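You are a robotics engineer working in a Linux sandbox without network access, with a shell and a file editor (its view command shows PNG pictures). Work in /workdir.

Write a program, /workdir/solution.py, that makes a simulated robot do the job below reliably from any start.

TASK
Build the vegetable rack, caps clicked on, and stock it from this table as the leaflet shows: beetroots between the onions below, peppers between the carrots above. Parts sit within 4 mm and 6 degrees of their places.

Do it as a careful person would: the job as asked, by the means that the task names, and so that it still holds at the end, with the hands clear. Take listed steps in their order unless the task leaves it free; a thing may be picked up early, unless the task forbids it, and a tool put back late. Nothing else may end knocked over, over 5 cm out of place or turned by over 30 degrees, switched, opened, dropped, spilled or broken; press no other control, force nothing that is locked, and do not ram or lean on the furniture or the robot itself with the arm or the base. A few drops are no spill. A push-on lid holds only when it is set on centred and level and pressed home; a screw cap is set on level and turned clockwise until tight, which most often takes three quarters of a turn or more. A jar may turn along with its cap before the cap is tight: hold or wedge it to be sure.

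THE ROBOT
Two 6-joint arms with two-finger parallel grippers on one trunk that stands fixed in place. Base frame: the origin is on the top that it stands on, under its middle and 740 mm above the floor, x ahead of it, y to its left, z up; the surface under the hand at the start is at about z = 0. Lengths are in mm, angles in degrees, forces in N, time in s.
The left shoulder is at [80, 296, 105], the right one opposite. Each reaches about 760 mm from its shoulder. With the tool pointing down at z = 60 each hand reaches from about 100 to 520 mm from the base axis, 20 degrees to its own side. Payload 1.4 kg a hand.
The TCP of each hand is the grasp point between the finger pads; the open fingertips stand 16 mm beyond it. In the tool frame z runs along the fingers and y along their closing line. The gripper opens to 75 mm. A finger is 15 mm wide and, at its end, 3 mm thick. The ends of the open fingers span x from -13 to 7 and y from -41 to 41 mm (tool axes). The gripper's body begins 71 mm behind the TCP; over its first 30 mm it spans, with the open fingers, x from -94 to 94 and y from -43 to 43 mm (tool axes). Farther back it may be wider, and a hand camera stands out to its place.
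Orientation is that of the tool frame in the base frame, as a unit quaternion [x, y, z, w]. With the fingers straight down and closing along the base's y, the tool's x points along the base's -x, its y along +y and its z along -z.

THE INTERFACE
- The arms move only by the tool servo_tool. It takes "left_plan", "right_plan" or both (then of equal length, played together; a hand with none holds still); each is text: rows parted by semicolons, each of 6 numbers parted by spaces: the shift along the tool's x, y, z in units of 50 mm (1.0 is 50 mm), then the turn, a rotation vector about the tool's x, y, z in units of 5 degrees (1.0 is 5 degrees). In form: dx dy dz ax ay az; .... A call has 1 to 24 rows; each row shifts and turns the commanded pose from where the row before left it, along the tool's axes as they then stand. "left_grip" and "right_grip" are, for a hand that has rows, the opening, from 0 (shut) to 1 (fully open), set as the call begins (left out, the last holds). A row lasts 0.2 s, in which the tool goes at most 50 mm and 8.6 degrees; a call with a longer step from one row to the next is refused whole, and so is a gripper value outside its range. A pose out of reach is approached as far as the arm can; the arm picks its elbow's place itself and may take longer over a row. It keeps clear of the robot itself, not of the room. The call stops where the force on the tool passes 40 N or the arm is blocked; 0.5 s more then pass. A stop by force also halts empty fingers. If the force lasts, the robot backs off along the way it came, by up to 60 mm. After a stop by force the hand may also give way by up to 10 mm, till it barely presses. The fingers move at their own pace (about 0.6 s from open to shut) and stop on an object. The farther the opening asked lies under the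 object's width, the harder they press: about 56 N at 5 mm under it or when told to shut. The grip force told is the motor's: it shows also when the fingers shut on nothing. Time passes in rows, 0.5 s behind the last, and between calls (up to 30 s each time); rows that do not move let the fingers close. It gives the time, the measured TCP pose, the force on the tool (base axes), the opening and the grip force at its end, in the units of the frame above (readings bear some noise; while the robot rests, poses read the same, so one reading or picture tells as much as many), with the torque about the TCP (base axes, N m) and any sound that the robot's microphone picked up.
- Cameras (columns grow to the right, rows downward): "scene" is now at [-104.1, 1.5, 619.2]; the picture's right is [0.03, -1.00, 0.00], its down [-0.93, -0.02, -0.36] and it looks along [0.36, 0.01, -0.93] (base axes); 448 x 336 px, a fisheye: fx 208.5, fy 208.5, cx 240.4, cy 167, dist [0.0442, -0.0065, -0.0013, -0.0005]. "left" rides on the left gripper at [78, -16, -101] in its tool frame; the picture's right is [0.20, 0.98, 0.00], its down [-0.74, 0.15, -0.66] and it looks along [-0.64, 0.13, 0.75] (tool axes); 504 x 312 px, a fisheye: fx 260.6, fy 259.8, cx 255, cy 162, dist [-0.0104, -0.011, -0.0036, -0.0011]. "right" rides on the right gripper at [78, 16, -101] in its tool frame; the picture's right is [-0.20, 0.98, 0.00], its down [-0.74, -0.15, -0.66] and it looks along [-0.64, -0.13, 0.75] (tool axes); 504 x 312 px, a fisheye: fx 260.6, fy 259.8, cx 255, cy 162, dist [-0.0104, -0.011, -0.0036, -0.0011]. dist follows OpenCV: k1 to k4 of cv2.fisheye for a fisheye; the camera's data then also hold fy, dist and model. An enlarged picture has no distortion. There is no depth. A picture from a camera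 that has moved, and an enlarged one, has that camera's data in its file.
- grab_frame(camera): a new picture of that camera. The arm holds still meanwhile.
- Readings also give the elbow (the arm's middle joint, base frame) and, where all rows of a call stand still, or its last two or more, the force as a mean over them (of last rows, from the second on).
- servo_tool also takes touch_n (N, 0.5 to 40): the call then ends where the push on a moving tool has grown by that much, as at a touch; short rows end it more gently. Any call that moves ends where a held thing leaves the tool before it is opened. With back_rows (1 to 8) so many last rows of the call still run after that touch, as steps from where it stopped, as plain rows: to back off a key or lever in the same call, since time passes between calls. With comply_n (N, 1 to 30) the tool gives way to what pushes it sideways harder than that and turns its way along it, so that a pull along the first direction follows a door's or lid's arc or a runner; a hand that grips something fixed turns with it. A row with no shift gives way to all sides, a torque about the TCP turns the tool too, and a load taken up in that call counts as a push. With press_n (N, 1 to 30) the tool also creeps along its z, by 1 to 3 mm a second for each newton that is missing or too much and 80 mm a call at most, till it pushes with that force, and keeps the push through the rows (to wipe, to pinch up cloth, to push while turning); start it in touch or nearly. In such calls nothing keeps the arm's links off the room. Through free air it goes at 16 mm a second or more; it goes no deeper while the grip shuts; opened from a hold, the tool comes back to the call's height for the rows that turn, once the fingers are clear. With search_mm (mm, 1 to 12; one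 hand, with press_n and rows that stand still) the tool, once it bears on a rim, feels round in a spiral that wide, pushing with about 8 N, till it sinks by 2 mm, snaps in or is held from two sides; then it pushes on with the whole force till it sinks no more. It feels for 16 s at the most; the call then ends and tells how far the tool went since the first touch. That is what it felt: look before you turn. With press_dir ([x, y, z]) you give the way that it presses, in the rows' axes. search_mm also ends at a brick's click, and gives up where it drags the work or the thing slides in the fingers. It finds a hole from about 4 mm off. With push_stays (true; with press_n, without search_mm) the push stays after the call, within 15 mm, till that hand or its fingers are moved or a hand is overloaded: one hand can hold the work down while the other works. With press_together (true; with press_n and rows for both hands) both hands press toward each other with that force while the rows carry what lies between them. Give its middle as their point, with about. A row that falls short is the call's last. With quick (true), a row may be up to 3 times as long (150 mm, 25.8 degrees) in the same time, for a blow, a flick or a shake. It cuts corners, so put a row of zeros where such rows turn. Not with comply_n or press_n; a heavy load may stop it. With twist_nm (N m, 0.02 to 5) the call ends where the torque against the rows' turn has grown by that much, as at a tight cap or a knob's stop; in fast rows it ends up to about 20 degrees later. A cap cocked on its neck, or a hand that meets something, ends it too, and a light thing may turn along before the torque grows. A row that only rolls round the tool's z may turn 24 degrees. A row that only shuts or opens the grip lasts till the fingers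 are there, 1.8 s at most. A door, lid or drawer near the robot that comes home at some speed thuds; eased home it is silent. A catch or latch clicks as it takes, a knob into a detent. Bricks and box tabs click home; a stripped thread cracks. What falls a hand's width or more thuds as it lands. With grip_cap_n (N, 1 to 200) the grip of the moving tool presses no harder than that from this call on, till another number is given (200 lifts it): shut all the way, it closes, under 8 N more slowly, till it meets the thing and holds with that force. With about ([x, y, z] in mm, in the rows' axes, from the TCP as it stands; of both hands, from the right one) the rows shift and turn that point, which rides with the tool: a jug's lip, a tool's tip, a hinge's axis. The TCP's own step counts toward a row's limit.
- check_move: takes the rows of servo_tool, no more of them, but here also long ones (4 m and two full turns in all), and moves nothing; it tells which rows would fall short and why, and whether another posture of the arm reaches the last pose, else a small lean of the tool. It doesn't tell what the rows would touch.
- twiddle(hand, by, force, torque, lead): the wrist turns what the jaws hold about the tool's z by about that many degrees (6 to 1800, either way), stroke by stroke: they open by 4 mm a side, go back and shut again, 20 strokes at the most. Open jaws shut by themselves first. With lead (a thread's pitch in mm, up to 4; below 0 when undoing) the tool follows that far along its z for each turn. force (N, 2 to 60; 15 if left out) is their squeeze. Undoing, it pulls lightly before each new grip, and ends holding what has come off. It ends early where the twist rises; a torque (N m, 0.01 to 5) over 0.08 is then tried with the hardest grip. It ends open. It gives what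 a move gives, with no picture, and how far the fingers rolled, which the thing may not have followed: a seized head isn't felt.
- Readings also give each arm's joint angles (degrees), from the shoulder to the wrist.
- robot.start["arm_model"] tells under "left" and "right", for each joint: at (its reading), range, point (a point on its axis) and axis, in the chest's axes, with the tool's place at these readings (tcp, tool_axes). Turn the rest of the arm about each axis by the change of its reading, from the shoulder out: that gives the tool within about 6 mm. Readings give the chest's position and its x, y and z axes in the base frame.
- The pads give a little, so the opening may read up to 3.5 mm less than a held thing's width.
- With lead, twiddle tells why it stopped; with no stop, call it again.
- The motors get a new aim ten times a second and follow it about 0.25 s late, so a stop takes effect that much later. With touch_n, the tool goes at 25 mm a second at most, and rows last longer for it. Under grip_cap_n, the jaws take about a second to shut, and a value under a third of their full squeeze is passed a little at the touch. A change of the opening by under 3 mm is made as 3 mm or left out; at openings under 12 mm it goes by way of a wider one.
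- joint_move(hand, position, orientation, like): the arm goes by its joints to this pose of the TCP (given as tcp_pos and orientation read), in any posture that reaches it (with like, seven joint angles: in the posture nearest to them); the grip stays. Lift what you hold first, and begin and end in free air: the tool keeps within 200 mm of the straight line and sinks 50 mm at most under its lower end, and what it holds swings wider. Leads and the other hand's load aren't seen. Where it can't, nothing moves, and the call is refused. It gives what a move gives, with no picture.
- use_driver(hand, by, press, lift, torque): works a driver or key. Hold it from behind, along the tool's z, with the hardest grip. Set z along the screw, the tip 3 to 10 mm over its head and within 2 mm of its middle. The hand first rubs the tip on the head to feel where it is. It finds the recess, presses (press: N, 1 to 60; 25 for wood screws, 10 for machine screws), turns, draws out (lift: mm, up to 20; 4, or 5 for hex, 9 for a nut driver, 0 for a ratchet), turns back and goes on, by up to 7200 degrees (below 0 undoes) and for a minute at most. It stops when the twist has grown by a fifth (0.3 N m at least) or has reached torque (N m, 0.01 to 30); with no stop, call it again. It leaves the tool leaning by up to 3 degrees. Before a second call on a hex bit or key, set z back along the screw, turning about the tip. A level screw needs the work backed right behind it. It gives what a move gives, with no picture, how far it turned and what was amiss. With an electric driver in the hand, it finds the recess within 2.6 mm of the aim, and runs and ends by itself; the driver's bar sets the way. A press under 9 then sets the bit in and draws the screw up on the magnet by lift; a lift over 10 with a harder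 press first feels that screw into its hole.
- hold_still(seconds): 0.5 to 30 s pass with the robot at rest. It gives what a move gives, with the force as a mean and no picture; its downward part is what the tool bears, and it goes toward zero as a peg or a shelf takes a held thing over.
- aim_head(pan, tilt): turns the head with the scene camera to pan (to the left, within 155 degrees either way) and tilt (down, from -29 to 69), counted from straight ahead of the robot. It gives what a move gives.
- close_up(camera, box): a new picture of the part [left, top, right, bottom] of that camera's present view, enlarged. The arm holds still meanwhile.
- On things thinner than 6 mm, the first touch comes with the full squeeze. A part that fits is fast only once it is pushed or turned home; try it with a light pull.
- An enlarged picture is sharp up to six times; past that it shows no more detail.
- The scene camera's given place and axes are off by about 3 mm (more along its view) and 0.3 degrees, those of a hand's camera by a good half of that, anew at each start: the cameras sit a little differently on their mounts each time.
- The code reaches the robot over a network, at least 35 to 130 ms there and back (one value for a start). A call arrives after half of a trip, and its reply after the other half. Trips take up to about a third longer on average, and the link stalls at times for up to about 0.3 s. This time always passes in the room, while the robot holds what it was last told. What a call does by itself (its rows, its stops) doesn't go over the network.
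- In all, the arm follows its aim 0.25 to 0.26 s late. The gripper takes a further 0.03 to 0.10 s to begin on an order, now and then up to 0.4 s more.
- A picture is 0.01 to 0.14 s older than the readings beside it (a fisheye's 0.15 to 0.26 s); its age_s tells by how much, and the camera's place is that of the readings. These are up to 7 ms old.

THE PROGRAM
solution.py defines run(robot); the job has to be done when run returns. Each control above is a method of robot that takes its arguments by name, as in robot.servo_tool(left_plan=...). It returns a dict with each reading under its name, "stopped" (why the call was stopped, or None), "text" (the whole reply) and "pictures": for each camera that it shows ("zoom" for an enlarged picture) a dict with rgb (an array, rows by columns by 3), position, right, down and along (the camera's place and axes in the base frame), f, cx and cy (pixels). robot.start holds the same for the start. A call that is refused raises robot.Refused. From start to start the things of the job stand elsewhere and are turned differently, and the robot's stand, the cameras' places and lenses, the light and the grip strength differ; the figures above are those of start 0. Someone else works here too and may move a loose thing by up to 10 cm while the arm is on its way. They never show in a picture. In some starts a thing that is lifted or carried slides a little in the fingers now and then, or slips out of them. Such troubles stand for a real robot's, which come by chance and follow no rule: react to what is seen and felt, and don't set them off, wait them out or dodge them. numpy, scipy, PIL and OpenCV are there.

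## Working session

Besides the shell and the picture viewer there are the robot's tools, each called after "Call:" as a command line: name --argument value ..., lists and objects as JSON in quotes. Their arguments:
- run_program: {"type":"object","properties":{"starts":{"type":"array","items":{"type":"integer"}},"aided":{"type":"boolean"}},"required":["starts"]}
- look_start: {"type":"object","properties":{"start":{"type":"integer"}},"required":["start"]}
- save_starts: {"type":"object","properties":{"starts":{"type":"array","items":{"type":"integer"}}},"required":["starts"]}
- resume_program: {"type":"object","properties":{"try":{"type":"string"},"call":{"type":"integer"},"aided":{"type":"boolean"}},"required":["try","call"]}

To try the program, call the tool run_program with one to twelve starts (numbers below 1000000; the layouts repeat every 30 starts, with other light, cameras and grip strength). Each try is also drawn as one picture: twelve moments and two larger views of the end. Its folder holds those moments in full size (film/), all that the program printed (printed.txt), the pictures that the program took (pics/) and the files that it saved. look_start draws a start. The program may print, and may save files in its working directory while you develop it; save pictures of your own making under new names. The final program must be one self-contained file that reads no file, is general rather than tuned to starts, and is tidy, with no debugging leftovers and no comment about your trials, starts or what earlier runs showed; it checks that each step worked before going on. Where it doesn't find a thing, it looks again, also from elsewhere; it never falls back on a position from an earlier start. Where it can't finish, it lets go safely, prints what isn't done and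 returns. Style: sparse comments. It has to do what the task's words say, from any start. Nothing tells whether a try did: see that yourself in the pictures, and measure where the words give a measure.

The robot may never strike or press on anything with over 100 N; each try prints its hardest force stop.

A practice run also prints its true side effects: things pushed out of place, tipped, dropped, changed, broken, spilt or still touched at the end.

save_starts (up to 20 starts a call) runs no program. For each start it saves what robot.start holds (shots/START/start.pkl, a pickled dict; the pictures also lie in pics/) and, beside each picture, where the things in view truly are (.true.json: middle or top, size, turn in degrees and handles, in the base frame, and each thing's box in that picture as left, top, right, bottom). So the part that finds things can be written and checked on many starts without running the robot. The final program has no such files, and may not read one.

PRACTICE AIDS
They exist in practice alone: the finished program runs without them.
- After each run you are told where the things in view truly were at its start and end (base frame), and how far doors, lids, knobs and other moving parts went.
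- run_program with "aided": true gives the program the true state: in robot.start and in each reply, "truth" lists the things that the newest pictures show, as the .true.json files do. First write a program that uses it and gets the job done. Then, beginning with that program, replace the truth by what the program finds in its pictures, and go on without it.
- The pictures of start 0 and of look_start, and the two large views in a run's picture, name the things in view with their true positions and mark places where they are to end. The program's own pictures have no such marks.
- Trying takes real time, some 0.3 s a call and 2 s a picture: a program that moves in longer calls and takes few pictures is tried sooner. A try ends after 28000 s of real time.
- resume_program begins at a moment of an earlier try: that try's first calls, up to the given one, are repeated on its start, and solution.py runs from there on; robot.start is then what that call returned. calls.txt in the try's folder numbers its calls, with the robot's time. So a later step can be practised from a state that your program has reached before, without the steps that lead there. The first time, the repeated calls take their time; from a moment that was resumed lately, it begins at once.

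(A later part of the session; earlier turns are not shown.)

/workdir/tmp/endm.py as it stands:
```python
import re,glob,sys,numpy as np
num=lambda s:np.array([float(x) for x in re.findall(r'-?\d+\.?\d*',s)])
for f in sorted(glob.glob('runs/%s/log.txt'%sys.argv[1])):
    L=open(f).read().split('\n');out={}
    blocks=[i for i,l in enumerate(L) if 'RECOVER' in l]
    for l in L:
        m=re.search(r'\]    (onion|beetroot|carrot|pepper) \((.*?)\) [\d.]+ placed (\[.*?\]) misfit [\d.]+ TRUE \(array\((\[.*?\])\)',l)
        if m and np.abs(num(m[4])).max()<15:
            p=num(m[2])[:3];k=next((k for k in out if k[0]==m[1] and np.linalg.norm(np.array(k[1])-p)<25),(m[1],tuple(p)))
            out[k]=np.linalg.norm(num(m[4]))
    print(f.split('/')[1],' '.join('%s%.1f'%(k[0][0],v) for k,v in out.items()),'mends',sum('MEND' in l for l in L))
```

Call:
run_program --starts '[151,154,155,156,157,158,160,162,163,164,165,166]' --aided true

```text
start 151: the program ran to its end; ended at 1634 s after 1115 calls; force stops 0; side effects: none; picture: runs/031_start151/film.png
truly, at the start (base frame, mm): green basket middle [232.0, 51.0, 31.0], turned -98.0 degrees; yellow basket middle [306.0, 304.0, 31.0], turned 1.0 degrees; rack post middle [168.0, 438.0, 101.0], turned -91.0 degrees; rack post middle [228.0, 437.0, 101.0], turned -91.0 degrees; rack post middle [288.0, 437.0, 101.0], turned -91.0 degrees; rack post middle [348.0, 436.0, 101.0], turned -91.0 degrees; red onion middle [189.0, -201.0, 29.0], turned -91.0 degrees; red onion middle [290.0, -277.0, 29.0], turned 69.0 degrees; red onion middle [282.0, -361.0, 29.0], turned 109.0 degrees; red onion middle [380.0, -286.0, 29.0], turned -171.0 degrees; beetroot middle [187.0, -279.0, 27.0], turned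 -52.0 degrees; beetroot middle [390.0, -202.0, 27.0], turned 148.0 degrees; green pepper middle [182.0, -365.0, 42.0], turned -12.0 degrees; green pepper middle [290.0, -199.0, 42.0], turned 28.0 degrees; carrot middle [392.0, 63.0, 14.0], turned -74.0 degrees; carrot middle [477.0, 54.0, 14.0], turned 96.0 degrees
truly, at the end (base frame, mm): green basket middle [225.0, 8.0, 31.0], turned -83.0 degrees; yellow basket middle [225.0, 9.0, 157.0], turned -83.0 degrees; rack post middle [190.0, -123.0, 107.0], turned 157.0 degrees; rack post middle [160.0, 129.0, 107.0], turned -173.0 degrees; rack post middle [260.0, 140.0, 107.0], turned -143.0 degrees; red onion middle [183.0, 77.0, 29.0], turned 135.0 degrees; red onion middle [198.0, -67.0, 29.0], turned 136.0 degrees; beetroot middle [191.0, 5.0, 27.0], turned -19.0 degrees; green pepper middle [230.0, -35.0, 168.0], turned -38.0 degrees; green pepper middle [218.0, 52.0, 168.0], turned 74.0 degrees; carrot middle [175.0, 3.0, 144.0], turned 97.0 degrees; carrot middle [275.0, 15.0, 144.0], turned 97.0 degrees; post cap middle [160.0, 129.0, 200.0], turned -67.0 degrees; post cap middle [190.0, -122.0, 200.0], turned -150.0 degrees; post cap middle [290.0, -110.0, 200.0], turned -145.0 degrees; post cap middle [260.0, 141.0, 200.0], turned -52.0 degrees
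SLIP carrot (389.7 64.1 42.9 h145.7 t89.6)
[362 566s] SETBACK simulated slip
[]
[1115 1629s] END real 2449s

start 154: the program ran to its end; ended at 1640 s after 1143 calls; force stops 0; side effects: none; picture: runs/031_start154/film.png
truly, at the start (base frame, mm): green basket middle [272.0, -332.0, 31.0], turned -98.0 degrees; yellow basket middle [264.0, -78.0, 31.0], turned 0.0 degrees; rack post middle [168.0, 53.0, 101.0], turned -91.0 degrees; rack post middle [228.0, 52.0, 101.0], turned -91.0 degrees; rack post middle [288.0, 51.0, 101.0], turned -91.0 degrees; rack post middle [348.0, 51.0, 101.0], turned -91.0 degrees; red onion middle [149.0, -576.0, 29.0], turned -86.0 degrees; red onion middle [256.0, -642.0, 29.0], turned 74.0 degrees; red onion middle [255.0, -727.0, 29.0], turned 114.0 degrees; red onion middle [346.0, -645.0, 29.0], turned -166.0 degrees; beetroot middle [153.0, -653.0, 27.0], turned -47.0 degrees; beetroot middle [349.0, -559.0, 27.0], turned 153.0 degrees; green pepper middle [156.0, -740.0, 42.0], turned -7.0 degrees; green pepper middle [249.0, -566.0, 42.0], turned 33.0 degrees; carrot middle [413.0, -367.0, 14.0], turned -95.0 degrees; carrot middle [480.0, -352.0, 14.0], turned 89.0 degrees
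truly, at the end (base frame, mm): green basket middle [285.0, -351.0, 31.0], turned -98.0 degrees; yellow basket middle [285.0, -351.0, 157.0], turned -98.0 degrees; rack post middle [218.0, -469.0, 107.0], turned 132.0 degrees; rack post middle [317.0, -483.0, 107.0], turned 142.0 degrees; rack post middle [352.0, -233.0, 107.0], turned -158.0 degrees; rack post middle [253.0, -218.0, 107.0], turned -123.0 degrees; red onion middle [243.0, -419.0, 29.0], turned -61.0 degrees; red onion middle [260.0, -272.0, 29.0], turned 165.0 degrees; beetroot middle [252.0, -346.0, 27.0], turned -126.0 degrees; green pepper middle [279.0, -394.0, 168.0], turned 24.0 degrees; green pepper middle [292.0, -308.0, 168.0], turned 34.0 degrees; carrot middle [335.0, -358.0, 144.0], turned 82.0 degrees; carrot middle [237.0, -347.0, 145.0], turned 82.0 degrees; post cap middle [353.0, -232.0, 199.0], turned 15.0 degrees; post cap middle [254.0, -218.0, 200.0], turned -116.0 degrees; post cap middle [317.0, -483.0, 200.0], turned -63.0 degrees
SLIP beetroot (315.4 -390.0 120.3 h-12.2 t5.0)
[316 492s] SETBACK simulated slip
['one carrot lies off its place']
[1143 1638s] END real 2500s

start 155: the program ran to its end; ended at 1807 s after 1209 calls; force stops 0; side effects: none; picture: runs/031_start155/film.png
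truly, at the start (base frame, mm): green basket middle [237.0, 38.0, 31.0], turned -83.0 degrees; yellow basket middle [414.0, 312.0, 31.0], turned -10.0 degrees; rack post middle [224.0, 478.0, 101.0], turned -90.0 degrees; rack post middle [284.0, 478.0, 101.0], turned -90.0 degrees; rack post middle [344.0, 478.0, 101.0], turned -90.0 degrees; rack post middle [404.0, 477.0, 101.0], turned -90.0 degrees; red onion middle [220.0, -228.0, 29.0], turned -84.0 degrees; red onion middle [330.0, -291.0, 29.0], turned 76.0 degrees; red onion middle [332.0, -375.0, 29.0], turned 116.0 degrees; red onion middle [420.0, -290.0, 29.0], turned -164.0 degrees; beetroot middle [228.0, -306.0, 27.0], turned -45.0 degrees; beetroot middle [420.0, -205.0, 27.0], turned 155.0 degrees; green pepper middle [234.0, -392.0, 42.0], turned -5.0 degrees; green pepper middle [320.0, -215.0, 42.0], turned 35.0 degrees; carrot middle [389.0, 37.0, 14.0], turned -101.0 degrees; carrot middle [465.0, 39.0, 14.0], turned 84.0 degrees
truly, at the end (base frame, mm): green basket middle [179.0, 16.0, 31.0], turned -84.0 degrees; yellow basket middle [179.0, 16.0, 157.0], turned -84.0 degrees; rack post middle [242.0, -104.0, 107.0], turned 160.0 degrees; rack post middle [215.0, 147.0, 107.0], turned -174.0 degrees; rack post middle [143.0, -115.0, 107.0], turned 178.0 degrees; rack post middle [115.0, 136.0, 107.0], turned 160.0 degrees; red onion middle [137.0, 84.0, 29.0], turned -116.0 degrees; red onion middle [155.0, -61.0, 29.0], turned 88.0 degrees; beetroot middle [144.0, 14.0, 27.0], turned -39.0 degrees; green pepper middle [174.0, 60.0, 168.0], turned 131.0 degrees; green pepper middle [183.0, -28.0, 168.0], turned 69.0 degrees; carrot middle [230.0, 22.0, 144.0], turned -83.0 degrees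; carrot middle [129.0, 11.0, 144.0], turned -84.0 degrees; post cap middle [115.0, 136.0, 200.0], turned -88.0 degrees; post cap middle [143.0, -116.0, 200.0], turned -145.0 degrees; post cap middle [243.0, -104.0, 200.0], turned -80.0 degrees
SLIP onion (235.3 -18.5 123.7 h-39.8 t7.0)
[152 288s] SETBACK simulated slip
[]
[1209 1803s] END real 2534s

start 156: the program ran to its end; ended at 1721 s after 1125 calls; force stops 0; side effects: none; picture: runs/031_start156/film.png
truly, at the start (base frame, mm): green basket middle [259.0, 55.0, 31.0], turned -94.0 degrees; yellow basket middle [283.0, 299.0, 31.0], turned -2.0 degrees; rack post middle [268.0, 447.0, 101.0], turned -87.0 degrees; rack post middle [328.0, 450.0, 101.0], turned -87.0 degrees; rack post middle [388.0, 453.0, 101.0], turned -87.0 degrees; rack post middle [448.0, 456.0, 101.0], turned -87.0 degrees; red onion middle [219.0, -194.0, 29.0], turned -84.0 degrees; red onion middle [330.0, -256.0, 29.0], turned 76.0 degrees; red onion middle [333.0, -341.0, 29.0], turned 116.0 degrees; red onion middle [419.0, -254.0, 29.0], turned -164.0 degrees; beetroot middle [227.0, -272.0, 27.0], turned -45.0 degrees; beetroot middle [419.0, -169.0, 27.0], turned 155.0 degrees; green pepper middle [234.0, -358.0, 42.0], turned -5.0 degrees; green pepper middle [319.0, -180.0, 42.0], turned 35.0 degrees; carrot middle [398.0, 51.0, 14.0], turned -93.0 degrees; carrot middle [479.0, 52.0, 14.0], turned 85.0 degrees
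truly, at the end (base frame, mm): green basket middle [213.0, 43.0, 31.0], turned -109.0 degrees; yellow basket middle [213.0, 44.0, 157.0], turned -109.0 degrees; rack post middle [302.0, 147.0, 107.0], turned -163.0 degrees; rack post middle [124.0, -59.0, 107.0], turned -169.0 degrees; rack post middle [219.0, -92.0, 107.0], turned -169.0 degrees; red onion middle [205.0, 125.0, 29.0], turned 178.0 degrees; red onion middle [156.0, -13.0, 29.0], turned 127.0 degrees; beetroot middle [180.0, 55.0, 27.0], turned -124.0 degrees; green pepper middle [227.0, 86.0, 168.0], turned 147.0 degrees; green pepper middle [197.0, 2.0, 168.0], turned 26.0 degrees; carrot middle [164.0, 60.0, 144.0], turned 73.0 degrees; carrot middle [260.0, 27.0, 144.0], turned 71.0 degrees; post cap middle [124.0, -59.0, 200.0], turned -98.0 degrees; post cap middle [302.0, 147.0, 200.0], turned 72.0 degrees; post cap middle [219.0, -92.0, 200.0], turned -57.0 degrees; post cap middle [208.0, 180.0, 200.0], turned -102.0 degrees
SLIP beetroot (226.5 -270.4 73.8 h0.1 t0.0)
[392 616s] SETBACK simulated slip
[]
[1125 1717s] END real 2370s

start 157: the program ran to its end; ended at 1498 s after 990 calls; force stops 0; side effects: none; picture: runs/031_start157/film.png
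truly, at the start (base frame, mm): green basket middle [166.0, -10.0, 31.0], turned -86.0 degrees; yellow basket middle [352.0, 259.0, 31.0], turned 170.0 degrees; rack post middle [274.0, 427.0, 101.0], turned -94.0 degrees; rack post middle [334.0, 423.0, 101.0], turned -94.0 degrees; rack post middle [394.0, 419.0, 101.0], turned -94.0 degrees; rack post middle [453.0, 414.0, 101.0], turned -94.0 degrees; red onion middle [231.0, -248.0, 29.0], turned -94.0 degrees; red onion middle [329.0, -330.0, 29.0], turned 66.0 degrees; red onion middle [316.0, -413.0, 29.0], turned 106.0 degrees; red onion middle [417.0, -344.0, 29.0], turned -174.0 degrees; beetroot middle [225.0, -326.0, 27.0], turned -55.0 degrees; beetroot middle [432.0, -260.0, 27.0], turned 145.0 degrees; green pepper middle [216.0, -412.0, 42.0], turned -15.0 degrees; green pepper middle [332.0, -253.0, 42.0], turned 25.0 degrees; carrot middle [346.0, 0.0, 14.0], turned -108.0 degrees; carrot middle [471.0, -8.0, 14.0], turned 78.0 degrees
truly, at the end (base frame, mm): green basket middle [177.0, 50.0, 31.0], turned -71.0 degrees; yellow basket middle [178.0, 51.0, 157.0], turned 109.0 degrees; rack post middle [90.0, 154.0, 107.0], turned 169.0 degrees; rack post middle [185.0, 186.0, 107.0], turned -161.0 degrees; rack post middle [171.0, -85.0, 107.0], turned 174.0 degrees; rack post middle [265.0, -54.0, 107.0], turned -166.0 degrees; red onion middle [169.0, -29.0, 29.0], turned 54.0 degrees; red onion middle [122.0, 110.0, 29.0], turned -149.0 degrees; red onion middle [187.0, 130.0, 29.0], turned -85.0 degrees; beetroot middle [145.0, 39.0, 27.0], turned 113.0 degrees; green pepper middle [164.0, 92.0, 168.0], turned 152.0 degrees; green pepper middle [190.0, 7.0, 168.0], turned 70.0 degrees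; carrot middle [131.0, 34.0, 144.0], turned 108.0 degrees; carrot middle [225.0, 65.0, 144.0], turned 109.0 degrees; post cap middle [90.0, 155.0, 200.0], turned 154.0 degrees; post cap middle [171.0, -85.0, 200.0], turned -110.0 degrees
SLIP onion (179.6 74.5 97.1 h-16.3 t2.1)
[148 271s] SETBACK simulated slip
[]
[990 1493s] END real 2236s

start 158: the program ran to its end; ended at 1619 s after 991 calls; force stops 0; side effects: none; picture: runs/031_start158/film.png
truly, at the start (base frame, mm): green basket middle [270.0, -269.0, 31.0], turned -82.0 degrees; yellow basket middle [216.0, -4.0, 31.0], turned -174.0 degrees; rack post middle [230.0, 162.0, 101.0], turned -86.0 degrees; rack post middle [289.0, 166.0, 101.0], turned -86.0 degrees; rack post middle [349.0, 171.0, 101.0], turned -86.0 degrees; rack post middle [409.0, 175.0, 101.0], turned -86.0 degrees; red onion middle [218.0, -525.0, 29.0], turned -83.0 degrees; red onion middle [330.0, -585.0, 29.0], turned 77.0 degrees; red onion middle [334.0, -670.0, 29.0], turned 117.0 degrees; red onion middle [419.0, -582.0, 29.0], turned -163.0 degrees; beetroot middle [227.0, -603.0, 27.0], turned -44.0 degrees; beetroot middle [417.0, -497.0, 27.0], turned 156.0 degrees; green pepper middle [236.0, -689.0, 42.0], turned -4.0 degrees; green pepper middle [318.0, -509.0, 42.0], turned 36.0 degrees; carrot middle [408.0, -263.0, 14.0], turned -90.0 degrees; carrot middle [479.0, -250.0, 14.0], turned 87.0 degrees
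truly, at the end (base frame, mm): green basket middle [228.0, -276.0, 31.0], turned -82.0 degrees; yellow basket middle [230.0, -276.0, 157.0], turned 98.0 degrees; rack post middle [296.0, -394.0, 107.0], turned -172.0 degrees; rack post middle [261.0, -144.0, 107.0], turned -136.0 degrees; rack post middle [162.0, -158.0, 107.0], turned -142.0 degrees; red onion middle [205.0, -353.0, 29.0], turned 145.0 degrees; red onion middle [252.0, -200.0, 29.0], turned 117.0 degrees; red onion middle [185.0, -209.0, 29.0], turned -105.0 degrees; beetroot middle [196.0, -282.0, 27.0], turned -178.0 degrees; green pepper middle [236.0, -689.0, 42.0], turned -4.0 degrees; green pepper middle [318.0, -509.0, 42.0], turned 36.0 degrees; carrot middle [282.0, -271.0, 144.0], turned -82.0 degrees; carrot middle [459.0, 31.0, 14.0], turned 0.0 degrees; post cap middle [262.0, -143.0, 200.0], turned -102.0 degrees; post cap middle [198.0, -408.0, 200.0], turned -135.0 degrees; post cap middle [297.0, -394.0, 200.0], turned -94.0 degrees
SLIP onion (419.5 -581.9 70.8 h-129.8 t0.4)
[139 260s] SETBACK simulated slip
[827 1306s] SETBACK the carrot is not where it was
[840 1324s] SETBACK the carrot is not where it was
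[853 1343s] SETBACK the carrot is not where it was
[939 1550s] SETBACK the next carrot is not to be found
[953 1571s] SETBACK the carrot is not where it was
[967 1589s] SETBACK the carrot is not where it was
[981 1608s] SETBACK the carrot is not where it was
GAVE UP
['one carrot is missing from the rack', 'one pepper is missing from the rack', 'one pepper is missing from the rack']
[991 1616s] END real 2243s

start 160: the program ran to its end; ended at 1428 s after 981 calls; force stops 0; side effects: none; picture: runs/031_start160/film.png
truly, at the start (base frame, mm): green basket middle [273.0, -337.0, 31.0], turned -96.0 degrees; yellow basket middle [305.0, -88.0, 31.0], turned -2.0 degrees; rack post middle [268.0, 65.0, 101.0], turned -88.0 degrees; rack post middle [328.0, 67.0, 101.0], turned -88.0 degrees; rack post middle [388.0, 70.0, 101.0], turned -88.0 degrees; rack post middle [448.0, 72.0, 101.0], turned -88.0 degrees; red onion middle [196.0, -571.0, 29.0], turned -97.0 degrees; red onion middle [288.0, -657.0, 29.0], turned 63.0 degrees; red onion middle [271.0, -740.0, 29.0], turned 103.0 degrees; red onion middle [376.0, -677.0, 29.0], turned -177.0 degrees; beetroot middle [185.0, -648.0, 27.0], turned -58.0 degrees; beetroot middle [395.0, -594.0, 27.0], turned 142.0 degrees; green pepper middle [171.0, -733.0, 42.0], turned -18.0 degrees; green pepper middle [296.0, -580.0, 42.0], turned 22.0 degrees; carrot middle [406.0, -350.0, 14.0], turned -87.0 degrees; carrot middle [487.0, -354.0, 14.0], turned 93.0 degrees
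truly, at the end (base frame, mm): green basket middle [260.0, -336.0, 31.0], turned -111.0 degrees; yellow basket middle [260.0, -336.0, 157.0], turned -111.0 degrees; rack post middle [169.0, -437.0, 107.0], turned 159.0 degrees; rack post middle [262.0, -472.0, 107.0], turned -170.0 degrees; rack post middle [257.0, -200.0, 107.0], turned -107.0 degrees; rack post middle [351.0, -235.0, 107.0], turned -119.0 degrees; red onion middle [267.0, -416.0, 29.0], turned -177.0 degrees; red onion middle [203.0, -391.0, 29.0], turned 93.0 degrees; red onion middle [254.0, -255.0, 29.0], turned -88.0 degrees; beetroot middle [291.0, -346.0, 27.0], turned -28.0 degrees; beetroot middle [228.0, -322.0, 27.0], turned -179.0 degrees; green pepper middle [243.0, -377.0, 168.0], turned 31.0 degrees; green pepper middle [276.0, -293.0, 168.0], turned 53.0 degrees; carrot middle [307.0, -353.0, 144.0], turned 69.0 degrees; carrot middle [215.0, -319.0, 144.0], turned 69.0 degrees; post cap middle [351.0, -235.0, 199.0], turned 121.0 degrees
SLIP carrot (407.9 -348.9 45.3 h141.8 t89.7)
[363 556s] SETBACK simulated slip
[]
[981 1425s] END real 2101s

start 162: the program ran to its end; ended at 1445 s after 955 calls; force stops 0; side effects: none; picture: runs/031_start162/film.png
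truly, at the start (base frame, mm): green basket middle [259.0, 45.0, 31.0], turned -103.0 degrees; yellow basket middle [284.0, 298.0, 31.0], turned 2.0 degrees; rack post middle [182.0, 471.0, 101.0], turned -96.0 degrees; rack post middle [241.0, 464.0, 101.0], turned -96.0 degrees; rack post middle [301.0, 458.0, 101.0], turned -96.0 degrees; rack post middle [361.0, 452.0, 101.0], turned -96.0 degrees; red onion middle [228.0, -200.0, 29.0], turned -94.0 degrees; red onion middle [326.0, -281.0, 29.0], turned 66.0 degrees; red onion middle [313.0, -365.0, 29.0], turned 106.0 degrees; red onion middle [414.0, -295.0, 29.0], turned -174.0 degrees; beetroot middle [222.0, -278.0, 27.0], turned -55.0 degrees; beetroot middle [429.0, -211.0, 27.0], turned 145.0 degrees; green pepper middle [213.0, -364.0, 42.0], turned -15.0 degrees; green pepper middle [329.0, -204.0, 42.0], turned 25.0 degrees; carrot middle [411.0, 47.0, 14.0], turned -92.0 degrees; carrot middle [496.0, 49.0, 14.0], turned 93.0 degrees
truly, at the end (base frame, mm): green basket middle [211.0, 40.0, 31.0], turned -88.0 degrees; yellow basket middle [211.0, 41.0, 157.0], turned -88.0 degrees; rack post middle [156.0, 164.0, 107.0], turned 152.0 degrees; rack post middle [166.0, -88.0, 107.0], turned 178.0 degrees; red onion middle [174.0, 112.0, 29.0], turned 128.0 degrees; red onion middle [178.0, -33.0, 29.0], turned 138.0 degrees; beetroot middle [176.0, 39.0, 27.0], turned -43.0 degrees; green pepper middle [209.0, 84.0, 168.0], turned 134.0 degrees; green pepper middle [211.0, -5.0, 168.0], turned 58.0 degrees; carrot middle [162.0, 40.0, 144.0], turned 92.0 degrees; carrot middle [261.0, 44.0, 144.0], turned 93.0 degrees; post cap middle [266.0, -84.0, 200.0], turned -127.0 degrees; post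 cap middle [166.0, -88.0, 199.0], turned -148.0 degrees; post cap middle [156.0, 165.0, 200.0], turned -32.0 degrees; post cap middle [256.0, 169.0, 199.0], turned -163.0 degrees
SLIP carrot (162.7 39.5 189.2 h137.5 t90.5)
[744 1163s] SETBACK simulated slip
[]
[955 1441s] END real 2096s

start 163: the program ran to its end; ended at 2041 s after 1290 calls; force stops 0; side effects: none; picture: runs/031_start163/film.png
truly, at the start (base frame, mm): green basket middle [274.0, -273.0, 31.0], turned -89.0 degrees; yellow basket middle [246.0, 1.0, 31.0], turned 7.0 degrees; rack post middle [277.0, 152.0, 101.0], turned -86.0 degrees; rack post middle [337.0, 156.0, 101.0], turned -86.0 degrees; rack post middle [397.0, 160.0, 101.0], turned -86.0 degrees; rack post middle [457.0, 164.0, 101.0], turned -86.0 degrees; red onion middle [138.0, -510.0, 29.0], turned -88.0 degrees; red onion middle [244.0, -580.0, 29.0], turned 72.0 degrees; red onion middle [240.0, -665.0, 29.0], turned 112.0 degrees; red onion middle [333.0, -585.0, 29.0], turned -168.0 degrees; beetroot middle [140.0, -588.0, 27.0], turned -49.0 degrees; beetroot middle [339.0, -500.0, 27.0], turned 151.0 degrees; green pepper middle [141.0, -675.0, 42.0], turned -9.0 degrees; green pepper middle [239.0, -503.0, 42.0], turned 31.0 degrees; carrot middle [410.0, -255.0, 14.0], turned -94.0 degrees; carrot middle [484.0, -246.0, 14.0], turned 83.0 degrees
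truly, at the end (base frame, mm): green basket middle [215.0, -289.0, 31.0], turned -89.0 degrees; yellow basket middle [215.0, -288.0, 157.0], turned -89.0 degrees; rack post middle [267.0, -414.0, 107.0], turned -179.0 degrees; rack post middle [263.0, -161.0, 107.0], turned -119.0 degrees; rack post middle [163.0, -163.0, 107.0], turned -149.0 degrees; red onion middle [179.0, -361.0, 29.0], turned 149.0 degrees; red onion middle [247.0, -213.0, 29.0], turned 112.0 degrees; red onion middle [179.0, -217.0, 29.0], turned -57.0 degrees; beetroot middle [180.0, -289.0, 27.0], turned -108.0 degrees; green pepper middle [217.0, -244.0, 168.0], turned 94.0 degrees; green pepper middle [216.0, -333.0, 168.0], turned 34.0 degrees; carrot middle [266.0, -288.0, 144.0], turned -90.0 degrees; carrot middle [167.0, -290.0, 144.0], turned -88.0 degrees; post cap middle [167.0, -415.0, 200.0], turned 133.0 degrees; post cap middle [264.0, -161.0, 200.0], turned -127.0 degrees; post cap middle [267.0, -414.0, 200.0], turned -127.0 degrees
SLIP beetroot (279.5 -394.4 178.1 h13.6 t21.1)
[366 653s] SETBACK simulated slip
[390 686s] SETBACK the hand is held up
['one onion lies off its place', 'one beetroot lies off its place']
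[1290 2038s] END real 2847s

start 164: the program ran to its end; ended at 1642 s after 1137 calls; force stops 0; side effects: none; picture: runs/031_start164/film.png
truly, at the start (base frame, mm): green basket middle [253.0, -250.0, 31.0], turned -86.0 degrees; yellow basket middle [249.0, 25.0, 31.0], turned -5.0 degrees; rack post middle [318.0, 168.0, 101.0], turned -87.0 degrees; rack post middle [378.0, 171.0, 101.0], turned -87.0 degrees; rack post middle [438.0, 175.0, 101.0], turned -87.0 degrees; rack post middle [497.0, 178.0, 101.0], turned -87.0 degrees; red onion middle [179.0, -540.0, 29.0], turned -72.0 degrees; red onion middle [299.0, -579.0, 29.0], turned 88.0 degrees; red onion middle [319.0, -661.0, 29.0], turned 128.0 degrees; red onion middle [387.0, -560.0, 29.0], turned -152.0 degrees; beetroot middle [202.0, -615.0, 27.0], turned -33.0 degrees; beetroot middle [370.0, -476.0, 27.0], turned 167.0 degrees; green pepper middle [226.0, -698.0, 42.0], turned 7.0 degrees; green pepper middle [274.0, -506.0, 42.0], turned 47.0 degrees; carrot middle [395.0, -239.0, 14.0], turned -93.0 degrees; carrot middle [466.0, -243.0, 14.0], turned 78.0 degrees
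truly, at the end (base frame, mm): green basket middle [272.0, -292.0, 31.0], turned -71.0 degrees; yellow basket middle [272.0, -291.0, 157.0], turned -71.0 degrees; rack post middle [266.0, -427.0, 107.0], turned -166.0 degrees; rack post middle [361.0, -395.0, 107.0], turned -161.0 degrees; rack post middle [183.0, -188.0, 107.0], turned -127.0 degrees; rack post middle [278.0, -155.0, 107.0], turned -131.0 degrees; red onion middle [214.0, -233.0, 29.0], turned -173.0 degrees; red onion middle [262.0, -372.0, 29.0], turned -173.0 degrees; red onion middle [281.0, -211.0, 29.0], turned 35.0 degrees; beetroot middle [240.0, -301.0, 27.0], turned -16.0 degrees; beetroot middle [304.0, -280.0, 27.0], turned -137.0 degrees; green pepper middle [258.0, -250.0, 168.0], turned 94.0 degrees; green pepper middle [286.0, -334.0, 168.0], turned 25.0 degrees; carrot middle [225.0, -309.0, 144.0], turned 109.0 degrees; carrot middle [320.0, -275.0, 144.0], turned 109.0 degrees; post cap middle [278.0, -155.0, 200.0], turned -77.0 degrees
[30 40s] SETBACK the yellow basket is not where it was
SLIP carrot (357.9 -540.1 79.5 h-59.4 t88.1)
[551 776s] SETBACK simulated slip
[]
[1137 1639s] END real 2410s

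start 165: the program ran to its end; ended at 1508 s after 955 calls; force stops 0; side effects: none; picture: runs/031_start165/film.png
truly, at the start (base frame, mm): green basket middle [255.0, -271.0, 31.0], turned -78.0 degrees; yellow basket middle [321.0, -9.0, 31.0], turned 1.0 degrees; rack post middle [327.0, 152.0, 101.0], turned -92.0 degrees; rack post middle [387.0, 150.0, 101.0], turned -92.0 degrees; rack post middle [447.0, 147.0, 101.0], turned -92.0 degrees; rack post middle [506.0, 145.0, 101.0], turned -92.0 degrees; red onion middle [171.0, -520.0, 29.0], turned -94.0 degrees; red onion middle [270.0, -600.0, 29.0], turned 67.0 degrees; red onion middle [258.0, -684.0, 29.0], turned 107.0 degrees; red onion middle [358.0, -613.0, 29.0], turned -173.0 degrees; beetroot middle [166.0, -598.0, 27.0], turned -55.0 degrees; beetroot middle [372.0, -529.0, 27.0], turned 145.0 degrees; green pepper middle [158.0, -684.0, 42.0], turned -15.0 degrees; green pepper middle [272.0, -523.0, 42.0], turned 25.0 degrees; carrot middle [414.0, -237.0, 14.0], turned -92.0 degrees; carrot middle [481.0, -257.0, 14.0], turned 90.0 degrees
truly, at the end (base frame, mm): green basket middle [276.0, -311.0, 31.0], turned -108.0 degrees; yellow basket middle [276.0, -311.0, 157.0], turned -108.0 degrees; rack post middle [189.0, -416.0, 107.0], turned 138.0 degrees; rack post middle [362.0, -206.0, 107.0], turned -113.0 degrees; rack post middle [284.0, -446.0, 107.0], turned 162.0 degrees; rack post middle [267.0, -175.0, 107.0], turned -160.0 degrees; red onion middle [222.0, -369.0, 29.0], turned 19.0 degrees; red onion middle [329.0, -251.0, 29.0], turned 89.0 degrees; red onion middle [284.0, -389.0, 29.0], turned 159.0 degrees; red onion middle [264.0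, -232.0, 29.0], turned -81.0 degrees; beetroot middle [309.0, -321.0, 27.0], turned 10.0 degrees; beetroot middle [243.0, -301.0, 27.0], turned 157.0 degrees; green pepper middle [264.0, -352.0, 168.0], turned 68.0 degrees; green pepper middle [289.0, -270.0, 168.0], turned 179.0 degrees; carrot middle [324.0, -327.0, 144.0], turned 72.0 degrees; carrot middle [229.0, -296.0, 145.0], turned 72.0 degrees
SLIP beetroot (301.0 -315.8 88.3 h-16.0 t1.2)
[252 448s] SETBACK simulated slip
[531 863s] STOPPED stopped in row 8 (right hand): the held thing left the tool; the commanded pose is now the
[531 863s] SETBACK stopped in row 8 (right hand): the held thing left the tool; the commanded pose is now the
[]
[955 1506s] END real 2152s

start 166: the program ran to its end; ended at 1420 s after 942 calls; force stops 0; side effects: none; picture: runs/031_start166/film.png
truly, at the start (base frame, mm): green basket middle [257.0, -62.0, 31.0], turned -84.0 degrees; yellow basket middle [380.0, 204.0, 31.0], turned 8.0 degrees; rack post middle [260.0, 373.0, 101.0], turned -96.0 degrees; rack post middle [319.0, 367.0, 101.0], turned -96.0 degrees; rack post middle [379.0, 361.0, 101.0], turned -96.0 degrees; rack post middle [439.0, 355.0, 101.0], turned -96.0 degrees; red onion middle [218.0, -296.0, 29.0], turned -87.0 degrees; red onion middle [325.0, -364.0, 29.0], turned 73.0 degrees; red onion middle [323.0, -448.0, 29.0], turned 113.0 degrees; red onion middle [414.0, -367.0, 29.0], turned -167.0 degrees; beetroot middle [222.0, -374.0, 27.0], turned -48.0 degrees; beetroot middle [418.0, -281.0, 27.0], turned 152.0 degrees; green pepper middle [224.0, -460.0, 42.0], turned -8.0 degrees; green pepper middle [318.0, -287.0, 42.0], turned 32.0 degrees; carrot middle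 [392.0, -39.0, 14.0], turned -91.0 degrees; carrot middle [471.0, -58.0, 14.0], turned 91.0 degrees
truly, at the end (base frame, mm): green basket middle [180.0, -56.0, 31.0], turned -99.0 degrees; yellow basket middle [180.0, -55.0, 157.0], turned -99.0 degrees; rack post middle [208.0, -188.0, 107.0], turned -164.0 degrees; rack post middle [110.0, -172.0, 107.0], turned 178.0 degrees; rack post middle [151.0, 77.0, 107.0], turned -151.0 degrees; red onion middle [135.0, -123.0, 29.0], turned 4.0 degrees; red onion middle [158.0, 22.0, 29.0], turned 165.0 degrees; beetroot middle [147.0, -49.0, 27.0], turned -127.0 degrees; green pepper middle [171.0, -100.0, 168.0], turned 112.0 degrees; green pepper middle [187.0, -11.0, 168.0], turned 93.0 degrees; carrot middle [129.0, -47.0, 145.0], turned 83.0 degrees; carrot middle [228.0, -64.0, 145.0], turned 82.0 degrees; post cap middle [151.0, 78.0, 200.0], turned -52.0 degrees; post cap middle [250.0, 61.0, 200.0], turned -85.0 degrees; post cap middle [208.0, -188.0, 200.0], turned -48.0 degrees; post cap middle [110.0, -172.0, 200.0], turned -175.0 degrees
SLIP carrot (140.0 -49.1 189.9 h179.8 t89.9)
[807 1233s] SETBACK simulated slip
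[]
[942 1416s] END real 2078s
```

```bash
cd /workdir; python3 tmp/endm.py '031_*'; for s in 154 158 163; do echo == $s; grep -E "TAKE|PLACED|MEND|NUDGE|SETB|SLIP|HUNT" runs/031_start$s/log.txt | cut -c1-190 | tail -32; done
```

```text
031_start151 o1.3 o1.7 o0.9 o2.6 b1.2 b1.9 c0.4 c0.4 p1.8 p0.5 mends 4
031_start154 o2.0 o1.9 o2.5 o2.3 b2.7 b0.7 c3.4 c0.5 p1.0 p0.6 mends 11
031_start155 o0.2 o0.6 o1.2 o2.4 b2.0 b2.0 c0.4 c1.4 p0.6 p0.5 mends 9
031_start156 o1.4 o1.9 o0.7 o2.3 b2.0 b1.3 c0.8 c1.7 p0.5 p1.7 mends 6
031_start157 o1.6 o2.2 o1.1 o2.1 b0.2 b1.4 c0.8 c2.3 p3.4 p0.7 mends 4
031_start158 o1.1 o0.5 o1.0 o1.9 b0.7 b2.1 c3.2 mends 1
031_start160 o1.4 o2.0 o0.8 o1.3 b1.8 b2.3 c1.9 c1.0 p1.3 p2.0 mends 2
031_start162 o0.6 o0.5 o2.0 o1.9 b0.2 b1.0 c1.2 c1.3 p2.6 p1.1 mends 3
031_start163 o2.5 o0.8 o3.7 o6.4 b1.2 c2.3 c1.3 p2.8 p1.0 mends 26
031_start164 o0.9 o1.1 o1.6 o2.3 b2.1 b0.9 c1.7 c0.8 p1.4 p0.7 mends 7
031_start165 o2.4 o1.3 o2.1 o2.6 b0.9 b0.9 c1.3 c0.7 p1.8 p1.0 mends 4
031_start166 o0.6 o2.1 o0.2 o0.4 b1.8 b0.6 c1.9 c2.1 p0.6 p2.6 mends 3
== 154
[711 1017s] PLACED post (353.8 -235.9 12.0 h81.6 t0.1) local [0. 0. 0.] misfit 0.00 TRUE (array([-0.3,  0.1,  0. ]), -158.0, 0)
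[711 1017s] TAKE right post (351.6 47.7 5.6 h179.2 t0.1) -> (254.9 -221.4 12.1 h21.6 t0.1) slot cost 0.0 0.1 pitch 65 65 [50 29 66 61 90  1] [ 23 -26 121  62  90   2]
[750 1067s] PLACED post (254.9 -221.4 12.1 h81.6 t0.1) local [0. 0. 0.] misfit 0.00 TRUE (array([0.8, 0.2, 0. ]), -118.0, 0)
[768 1074s] TAKE right yellow (266.5 -80.3 -0.3 h179.6 t0.0) -> (286.0 -353.6 127.0 h81.7 t0.1) slot cost 1.8 4.0 pitch 59 60 [ 67 -23 143  30  83 -22] [ 23 -17 109  64 109  26]
[804 1132s] PLACED yellow (286.4 -353.9 126.4 h81.5 t0.5) local [-0.2 -0.5 -0.6] misfit 0.14 TRUE (array([-0. , -0. , -0.7]), -98.0, 0)
[813 1139s] TAKE right cap (459.7 -487.5 0.0 h0.0 t0.0) -> (317.8 -486.3 190.0 h-18.4 t0.4) slot cost 3.2 4.3 pitch 60 60 [-19  28  96  36 113  46] [-37  -6  93  65  81 -17]
[847 1194s] PLACED cap (317.9 -486.4 189.8 h81.5 t0.4) local [0. 0. 0.] misfit 0.00 TRUE (array([ 0.2, -0.1,  1.5]), -63.0, 0)
[847 1194s] TAKE right cap (403.5 -481.5 0.0 h0.0 t0.0) -> (355.1 -236.1 189.0 h1.5 t0.4) slot cost 3.6 5.1 pitch 65 65 [-22  26  98  51 115  77] [15 -4 91 70 95 12]
[877 1240s] PLACED cap (355.3 -236.2 188.7 h81.5 t0.3) local [0. 0. 0.] misfit 0.00 TRUE (array([0.7, 0.2, 1.5]), 15.0, 0)
[877 1240s] TAKE right cap (505.9 -244.7 0.0 h0.0 t0.0) -> (219.0 -471.7 190.0 h-68.5 t0.3) slot cost 3.5 5.5 pitch 55 55 [ 12  24 105  21 108  27] [-37 -26 109  67 108  26]
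[911 1290s] PLACED cap (218.9 -471.7 190.0 h81.6 t0.3) local [0. 0. 0.] misfit 0.00 TRUE (array([ 0.3, -0.1,  1.5]), -141.0, 0)
[911 1290s] TAKE right cap (517.9 -150.4 0.0 h0.0 t0.0) -> (255.9 -221.4 189.4 h1.6 t0.3) slot cost 3.4 5.9 pitch 55 55 [19 28 99 18 89 -1] [ 32 -30 111  69 106  25]
[943 1337s] PLACED cap (256.0 -221.5 189.4 h81.6 t0.2) local [0. 0. 0.] misfit 0.00 TRUE (array([ 0.9, -0.8,  1.5]), -115.0, 0)
[952 1343s] TAKE right carrot (480.3 -356.6 14.0 h-91.4 t90.0) -> (275.0 -352.1 143.9 h-131.7 t89.9) slot cost 2.0 13.1 pitch 71 71 [-14  23 104  37  93  76] [-27 -26 119  69  92  70]
[979 1388s] PLACED carrot (275.7 -351.5 143.9 h-109.4 t90.0) local [ -0.  -38.5   0.8] misfit 9.62 TRUE (array([  0. , -38. ,  -0.7]), 82.0, 10)
[989 1398s] MEND carrot [  0.1 -37.7  -0.1] misfit 9.42 0 TRUE (array([  0. , -38. ,  -0.7]), 82.0, 10)
[989 1398s] NUDGE [  0.1 -37.7  -0.1] right cost 2.3 pitch 80
[1001 1431s] TAKE right carrot (460.2 -89.5 14.0 h-89.5 t90.0) -> (336.9 -361.4 143.7 h-148.0 t89.8) slot cost 1.5 3.1 pitch 73 73 [ 35  32  90  44  98 -59] [ -7 -14 113  65  90 -90]
[1032 1479s] PLACED carrot (340.5 -360.9 143.8 h-99.5 t89.8) local [ 0.1 -4.8  1.2] misfit 1.24 TRUE (array([ 0. , -3.5,  0.4]), 83.0, 10)
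[1043 1488s] MEND carrot [ 0.2 -3.1  0.7] misfit 0.80 0 TRUE (array([ 0. , -3.5,  0.4]), 83.0, 10)
[1043 1488s] TAKE right carrot (339.5 -361.0 143.8 h136.4 t90.1) -> (336.3 -361.2 143.9 h-141.7 t89.8) slot cost 4.4 6.1 pitch 73 73 [-22 -11 111  65  86  75] [-22 -12 111  65  86  76]
[1065 1524s] PLACED carrot (337.3 -360.7 143.8 h90.8 t90.0) local [ 0.  -0.5  0.8] misfit 0.23 TRUE (array([ 0. ,  0.5, -0.1]), 82.0, 10)
[1076 1533s] MEND carrot [ 0.  -2.8 -3.2] misfit 1.06 1 TRUE (array([-1. , -1.9, -2.7]), 82.0, 10)
[1076 1533s] MEND carrot [ 0.  -2.8 -3.2] misfit 1.06 2 TRUE (array([-1. , -1.9, -2.7]), 82.0, 10)
[1076 1533s] MEND carrot [ 0.  -2.8 -3.2] misfit 1.06 3 TRUE (array([-1. , -1.9, -2.7]), 82.0, 10)
[1076 1533s] MEND carrot [ 0.  -2.8 -3.2] misfit 1.06 4 TRUE (array([-1. , -1.9, -2.7]), 82.0, 10)
[1076 1533s] MEND carrot [ 0.  -2.8 -3.2] misfit 1.06 5 TRUE (array([-1. , -1.9, -2.7]), 82.0, 10)
[1076 1533s] MEND carrot [ 0.  -2.8 -3.2] misfit 1.06 6 TRUE (array([-1. , -1.9, -2.7]), 82.0, 10)
[1076 1533s] TAKE right pepper (155.2 -741.5 42.0 h0.0 t0.0) -> (280.9 -397.3 168.0 h-48.6 t0.2) slot cost 0.5 0.7 pitch 60 60 [-77  22  98  30  92   2] [-16 -22 113  64 106  29]
[1103 1586s] PLACED pepper (281.6 -397.6 167.9 h0.0 t0.1) local [-0.3 -0.8 -0.2] misfit 0.22 TRUE (array([ 0.6, -0. ,  0. ]), 24.0, 3)
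[1103 1586s] TAKE right pepper (248.9 -568.1 42.0 h0.0 t0.0) -> (294.0 -310.2 167.7 h-18.6 t0.2) slot cost 0.6 0.7 pitch 60 60 [-60   0 125  32  72 -36] [  3 -24 115  62 101  19]
[1132 1630s] PLACED pepper (294.4 -310.2 168.0 h-0.0 t0.1) local [ 0.  -0.6  0.2] misfit 0.17 TRUE (array([-0.4, -0.9,  0. ]), 34.0, 3)
== 158
[469 771s] TAKE right post (291.9 167.4 5.9 h-176.0 t0.0) -> (296.2 -395.1 11.8 h-22.0 t0.0) slot cost 0.5 0.5 pitch 50 50 [64 29 72 39 89  0] [-21 -32 130  42  91   1]
[502 827s] PLACED post (296.2 -395.1 11.8 h97.9 t0.0) local [0. 0. 0.] misfit 0.00 TRUE (array([ 0.2, -0.9,  0. ]), -172.0, 0)
[502 827s] TAKE left post (351.7 171.5 5.9 h-176.0 t0.0) -> (261.3 -144.5 11.8 h-72.1 t0.0) slot cost 0.1 0.2 pitch 55 55 [ 22 -10 116  40  87  -3] [63 27 72 46 84 -7]
[536 884s] PLACED post (261.3 -144.5 11.8 h97.9 t0.0) local [0. 0. 0.] misfit 0.00 TRUE (array([ 0.8, -0.2,  0. ]), -132.0, 0)
[536 884s] TAKE left post (411.6 175.6 5.8 h-176.0 t0.0) -> (162.3 -158.3 11.8 h-72.1 t0.0) slot cost 0.1 0.2 pitch 60 60 [19  6 98 46 91  3] [76 26 70 54 91  4]
[577 940s] PLACED post (162.1 -158.3 11.8 h98.0 t0.0) local [0. 0. 0.] misfit 0.00 TRUE (array([ 0.7, -0.2,  0. ]), -142.0, 0)
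[598 948s] TAKE right yellow (217.2 -3.5 -0.2 h6.3 t0.0) -> (229.3 -276.7 126.5 h-82.0 t0.0) slot cost 2.4 3.5 pitch 55 55 [ 41  23  97  43  58 -48] [-40 -27 115  71  62 -41]
[637 1015s] PLACED yellow (229.4 -277.1 126.4 h97.9 t0.5) local [-0.5 -0.2 -0.1] misfit 0.13 TRUE (array([0. , 0. , 0.3]), 98.0, 0)
[646 1022s] TAKE right cap (402.5 -508.4 4.0 h0.0 t0.0) -> (297.1 -395.4 189.3 h-12.1 t0.5) slot cost 3.4 4.8 pitch 60 60 [-33  14 115  22  84 -11] [-23 -19 103  68  85 -10]
[691 1091s] PLACED cap (297.3 -395.5 189.1 h97.9 t0.5) local [0. 0. 0.] misfit 0.00 TRUE None
[691 1091s] TAKE right cap (409.6 -397.2 0.0 h0.0 t0.0) -> (262.3 -144.9 189.3 h17.9 t0.5) slot cost 3.5 5.9 pitch 60 60 [-21  12 117  31  67 -48] [ 42 -17 102  69 101  22]
[734 1152s] PLACED cap (262.5 -144.8 189.0 h97.9 t0.5) local [0. 0. 0.] misfit 0.00 TRUE None
[734 1152s] TAKE left cap (469.7 -48.1 0.0 h0.0 t0.0) -> (163.4 -158.5 189.9 h-82.1 t0.5) slot cost 3.6 6.7 pitch 55 55 [40 42 77 26 89  0] [74 24 61 61 84 -6]
[773 1218s] PLACED cap (163.5 -157.4 189.6 h97.7 t0.3) local [0. 0. 0.] misfit 0.00 TRUE (array([   0.8, -100.2,    0.5]), -100.0, 0)
[773 1218s] TAKE right cap (401.5 -70.2 0.0 h0.0 t0.0) -> (197.5 -408.1 190.4 h-32.3 t0.3) slot cost 5.3 7.3 pitch 50 50 [ 42  15 118  16 115  35] [-41 -45 117  69  85  -7]
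[814 1288s] PLACED cap (197.9 -409.4 189.8 h98.0 t0.3) local [0. 0. 0.] misfit 0.00 TRUE (array([ 252.8, -100.1,    1.5]), -100.0, 0)
[823 1295s] TAKE left carrot (458.9 30.6 14.0 h-179.5 t90.0) -> (207.8 -280.0 144.2 h179.3 t89.9) slot cost 2.1 12.8 pitch 45 45 [ 45  24 108  16 121  39] [73 33 64 38 85 -3]
[827 1306s] SETBACK the carrot is not where it was
[836 1314s] TAKE left carrot (458.9 30.6 14.0 h-179.5 t90.0) -> (207.7 -279.9 144.4 h174.4 t89.9) slot cost 2.1 12.8 pitch 45 45 [ 45  24 108  16 121  39] [73 33 64 38 85 -3]
[840 1324s] SETBACK the carrot is not where it was
[849 1332s] TAKE left carrot (458.8 30.6 14.0 h-179.5 t90.0) -> (207.7 -279.9 144.4 h-178.8 t90.0) slot cost 2.1 12.8 pitch 45 45 [ 45  24 108  16 121  39] [73 33 64 38 85 -3]
[853 1343s] SETBACK the carrot is not where it was
[862 1350s] HUNT
[911 1497s] TAKE right carrot (408.7 -262.4 14.0 h90.3 t90.0) -> (279.0 -270.1 143.8 h174.2 t89.9) slot cost 1.5 5.0 pitch 73 73 [  6   8 123  33  91  93] [  7 -26 120  70  88  86]
[939 1550s] PLACED carrot (283.4 -269.5 144.3 h98.3 t89.8) local [-0.2 -4.4 -0.2] misfit 1.11 TRUE (array([ 0. , -2.2, -2.3]), -82.0, 9)
[939 1550s] SETBACK the next carrot is not to be found
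[949 1560s] TAKE left carrot (458.9 30.6 14.0 h-179.4 t90.0) -> (209.0 -279.2 144.6 h169.2 t89.9) slot cost 2.1 12.9 pitch 45 45 [ 45  24 108  16 121  39] [73 33 64 38 85 -3]
[953 1571s] SETBACK the carrot is not where it was
[963 1578s] TAKE left carrot (458.8 30.6 14.0 h-179.5 t90.0) -> (209.1 -279.2 144.5 h174.2 t89.9) slot cost 2.1 12.9 pitch 45 45 [ 45  24 108  16 121  39] [72 33 64 38 85 -3]
[967 1589s] SETBACK the carrot is not where it was
[977 1597s] TAKE left carrot (458.8 30.6 14.0 h-179.5 t90.0) -> (209.2 -279.2 144.4 h173.7 t89.9) slot cost 2.1 12.9 pitch 45 45 [ 45  24 108  16 121  39] [72 33 64 38 85 -4]
[981 1608s] SETBACK the carrot is not where it was
== 163
[826 1330s] TAKE right cap (340.6 -506.4 4.0 h0.0 t0.0) -> (268.1 -412.7 191.1 h-29.0 t0.2) slot cost 3.5 5.4 pitch 60 60 [-40   7 123  23  76 -26] [-26 -21 104  67  92   2]
[861 1387s] PLACED cap (268.2 -412.8 191.0 h91.0 t0.2) local [0. 0. 0.] misfit 0.00 TRUE None
[861 1387s] TAKE right cap (162.8 154.5 0.0 h0.0 t0.0) -> (168.2 -414.5 191.3 h-39.0 t0.2) slot cost 3.9 6.6 pitch 50 50 [ 75  22 110   8  86  -3] [-47 -47 118  70  86  -7]
[900 1449s] PLACED cap (168.6 -414.5 191.1 h91.0 t0.2) local [0. 0. 0.] misfit 0.00 TRUE None
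[900 1449s] TAKE left cap (421.6 -40.1 0.0 h0.0 t0.0) -> (164.3 -161.6 190.3 h-79.0 t0.2) slot cost 3.4 6.7 pitch 55 55 [45 29 96 20 92  4] [78 24 59 62 88  0]
[933 1506s] PLACED cap (164.4 -160.1 190.0 h90.6 t0.3) local [0. 0. 0.] misfit 0.00 TRUE (array([-252.6,    0.2,    1.5]), 132.0, 0)
[933 1506s] TAKE left cap (431.6 -122.4 0.0 h0.0 t0.0) -> (264.4 -159.0 190.0 h-79.4 t0.3) slot cost 4.1 7.5 pitch 50 50 [49 40 81 19 89  0] [ 64  26  58  56  79 -11]
[964 1556s] PLACED cap (263.9 -160.0 190.5 h91.0 t0.1) local [0. 0. 0.] misfit 0.00 TRUE (array([-0.4, -1.2,  1.5]), -134.0, 0)
[972 1562s] TAKE left carrot (339.6 -207.7 14.0 h89.4 t90.0) -> (178.0 -288.0 145.0 h-32.1 t90.0) slot cost 3.3 16.5 pitch 44 44 [ 52  40  82  22  60 -21] [74 34 62 40 75 -2]
[1012 1623s] PLACED carrot (177.1 -287.2 145.4 h86.0 t89.9) local [ -0.1 -11.3   0.6] misfit 2.82 TRUE (array([  0. , -12. ,  -0.3]), -90.0, 10)
[1021 1630s] MEND carrot [ -0.1 -11.3   1. ] misfit 2.84 0 TRUE (array([  0. , -12. ,  -0.3]), -90.0, 10)
[1021 1630s] NUDGE [ -0.1 -11.3   1. ] right cost 1.8 pitch 70
[1034 1660s] TAKE right carrot (399.9 -331.1 14.0 h88.4 t90.0) -> (265.9 -286.8 145.5 h-24.0 t90.1) slot cost 2.7 7.9 pitch 67 67 [  0   7 123  34  75 -91] [ 15 -27 120  68  79 -79]
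[1064 1707s] PLACED carrot (267.5 -287.0 145.1 h13.2 t90.0) local [ 0.2 -3.1 -0.4] misfit 0.78 TRUE (array([ 0. , -0. ,  1.1]), -90.0, 10)
[1073 1716s] MEND carrot [-0.2 -3.  -0.8] misfit 0.79 1 TRUE (array([ 0. , -3. , -1.2]), -88.0, 10)
[1073 1716s] NUDGE [-0.2 -3.  -0.8] right cost 2.0 pitch 67
[1093 1747s] MEND carrot [0.2 0.5 2.3] misfit 0.58 0 TRUE (array([ 0. , -0. ,  1.1]), -90.0, 10)
[1093 1747s] TAKE right carrot (265.0 -284.0 144.9 h144.2 t89.9) -> (265.6 -286.2 145.1 h-61.9 t90.1) slot cost 6.5 11.6 pitch 67 68 [ 16 -27 120  68  79 -77] [ 15 -27 120  68  79 -79]
[1113 1780s] PLACED carrot (269.0 -287.0 145.2 h-124.0 t90.0) local [ 0.  -3.6 -0.8] misfit 0.92 TRUE (array([ 0. , -1. ,  0.1]), -89.0, 9)
[1123 1788s] MEND carrot [ 0.2 -3.2 -1. ] misfit 0.84 2 TRUE (array([ 0. , -3. , -0.2]), -88.0, 9)
[1123 1788s] NUDGE [ 0.2 -3.2 -1. ] right cost 2.1 pitch 68
[1143 1821s] MEND carrot [-0.4 -2.8 -0.6] misfit 0.71 3 TRUE (array([ 0. , -2. , -0.2]), -88.0, 9)
[1143 1821s] NUDGE [-0.4 -2.8 -0.6] right cost 2.0 pitch 68
[1163 1851s] MEND carrot [ 0.2 -3.1 -0.9] misfit 0.82 4 TRUE (array([ 0. , -2. , -0.2]), -88.0, 9)
[1163 1851s] NUDGE [ 0.2 -3.1 -0.9] right cost 2.1 pitch 68
[1185 1885s] TAKE right pepper (143.2 -673.8 42.0 h0.0 t0.0) -> (214.6 -243.0 169.1 h21.0 t0.1) slot cost 0.5 0.9 pitch 60 60 [-76  10 115  26  93   4] [ 18 -39 121  68  89  -2]
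[1213 1939s] PLACED pepper (215.7 -242.1 169.2 h-0.0 t0.0) local [ 0.9 -1.3  0. ] misfit 0.39 TRUE (array([-0. , -2.8,  0. ]), 92.0, 3)
[1213 1939s] TAKE right pepper (240.9 -502.3 42.0 h0.0 t0.0) -> (215.9 -331.0 169.3 h-19.0 t0.1) slot cost 0.6 1.2 pitch 60 60 [-52 -12 135  30  75 -29] [ -7 -39 121  69  96  10]
[1248 1992s] PLACED pepper (217.2 -330.7 169.6 h-0.0 t0.1) local [-0.2 -1.4 -0.1] misfit 0.35 TRUE (array([-0. , -0.2,  0. ]), 34.0, 3)
[1259 2000s] MEND pepper [ 0.9 -2.3  0. ] misfit 0.61 0 TRUE (array([ 1. , -2.8,  0. ]), 92.0, 3)
[1259 2000s] TAKE right pepper (217.0 -241.8 169.2 h-0.0 t0.1) -> (214.7 -242.8 169.2 h20.9 t0.1) slot cost 0.8 1.2 pitch 60 60 [ 19 -38 121  68  89  -1] [ 18 -38 121  68  89  -2]
[1279 2031s] PLACED pepper (214.8 -241.5 169.4 h-0.0 t0.0) local [ 1.  -0.3  0.1] misfit 0.26 TRUE (array([-0. , -2.8,  0. ]), 94.0, 3)
```

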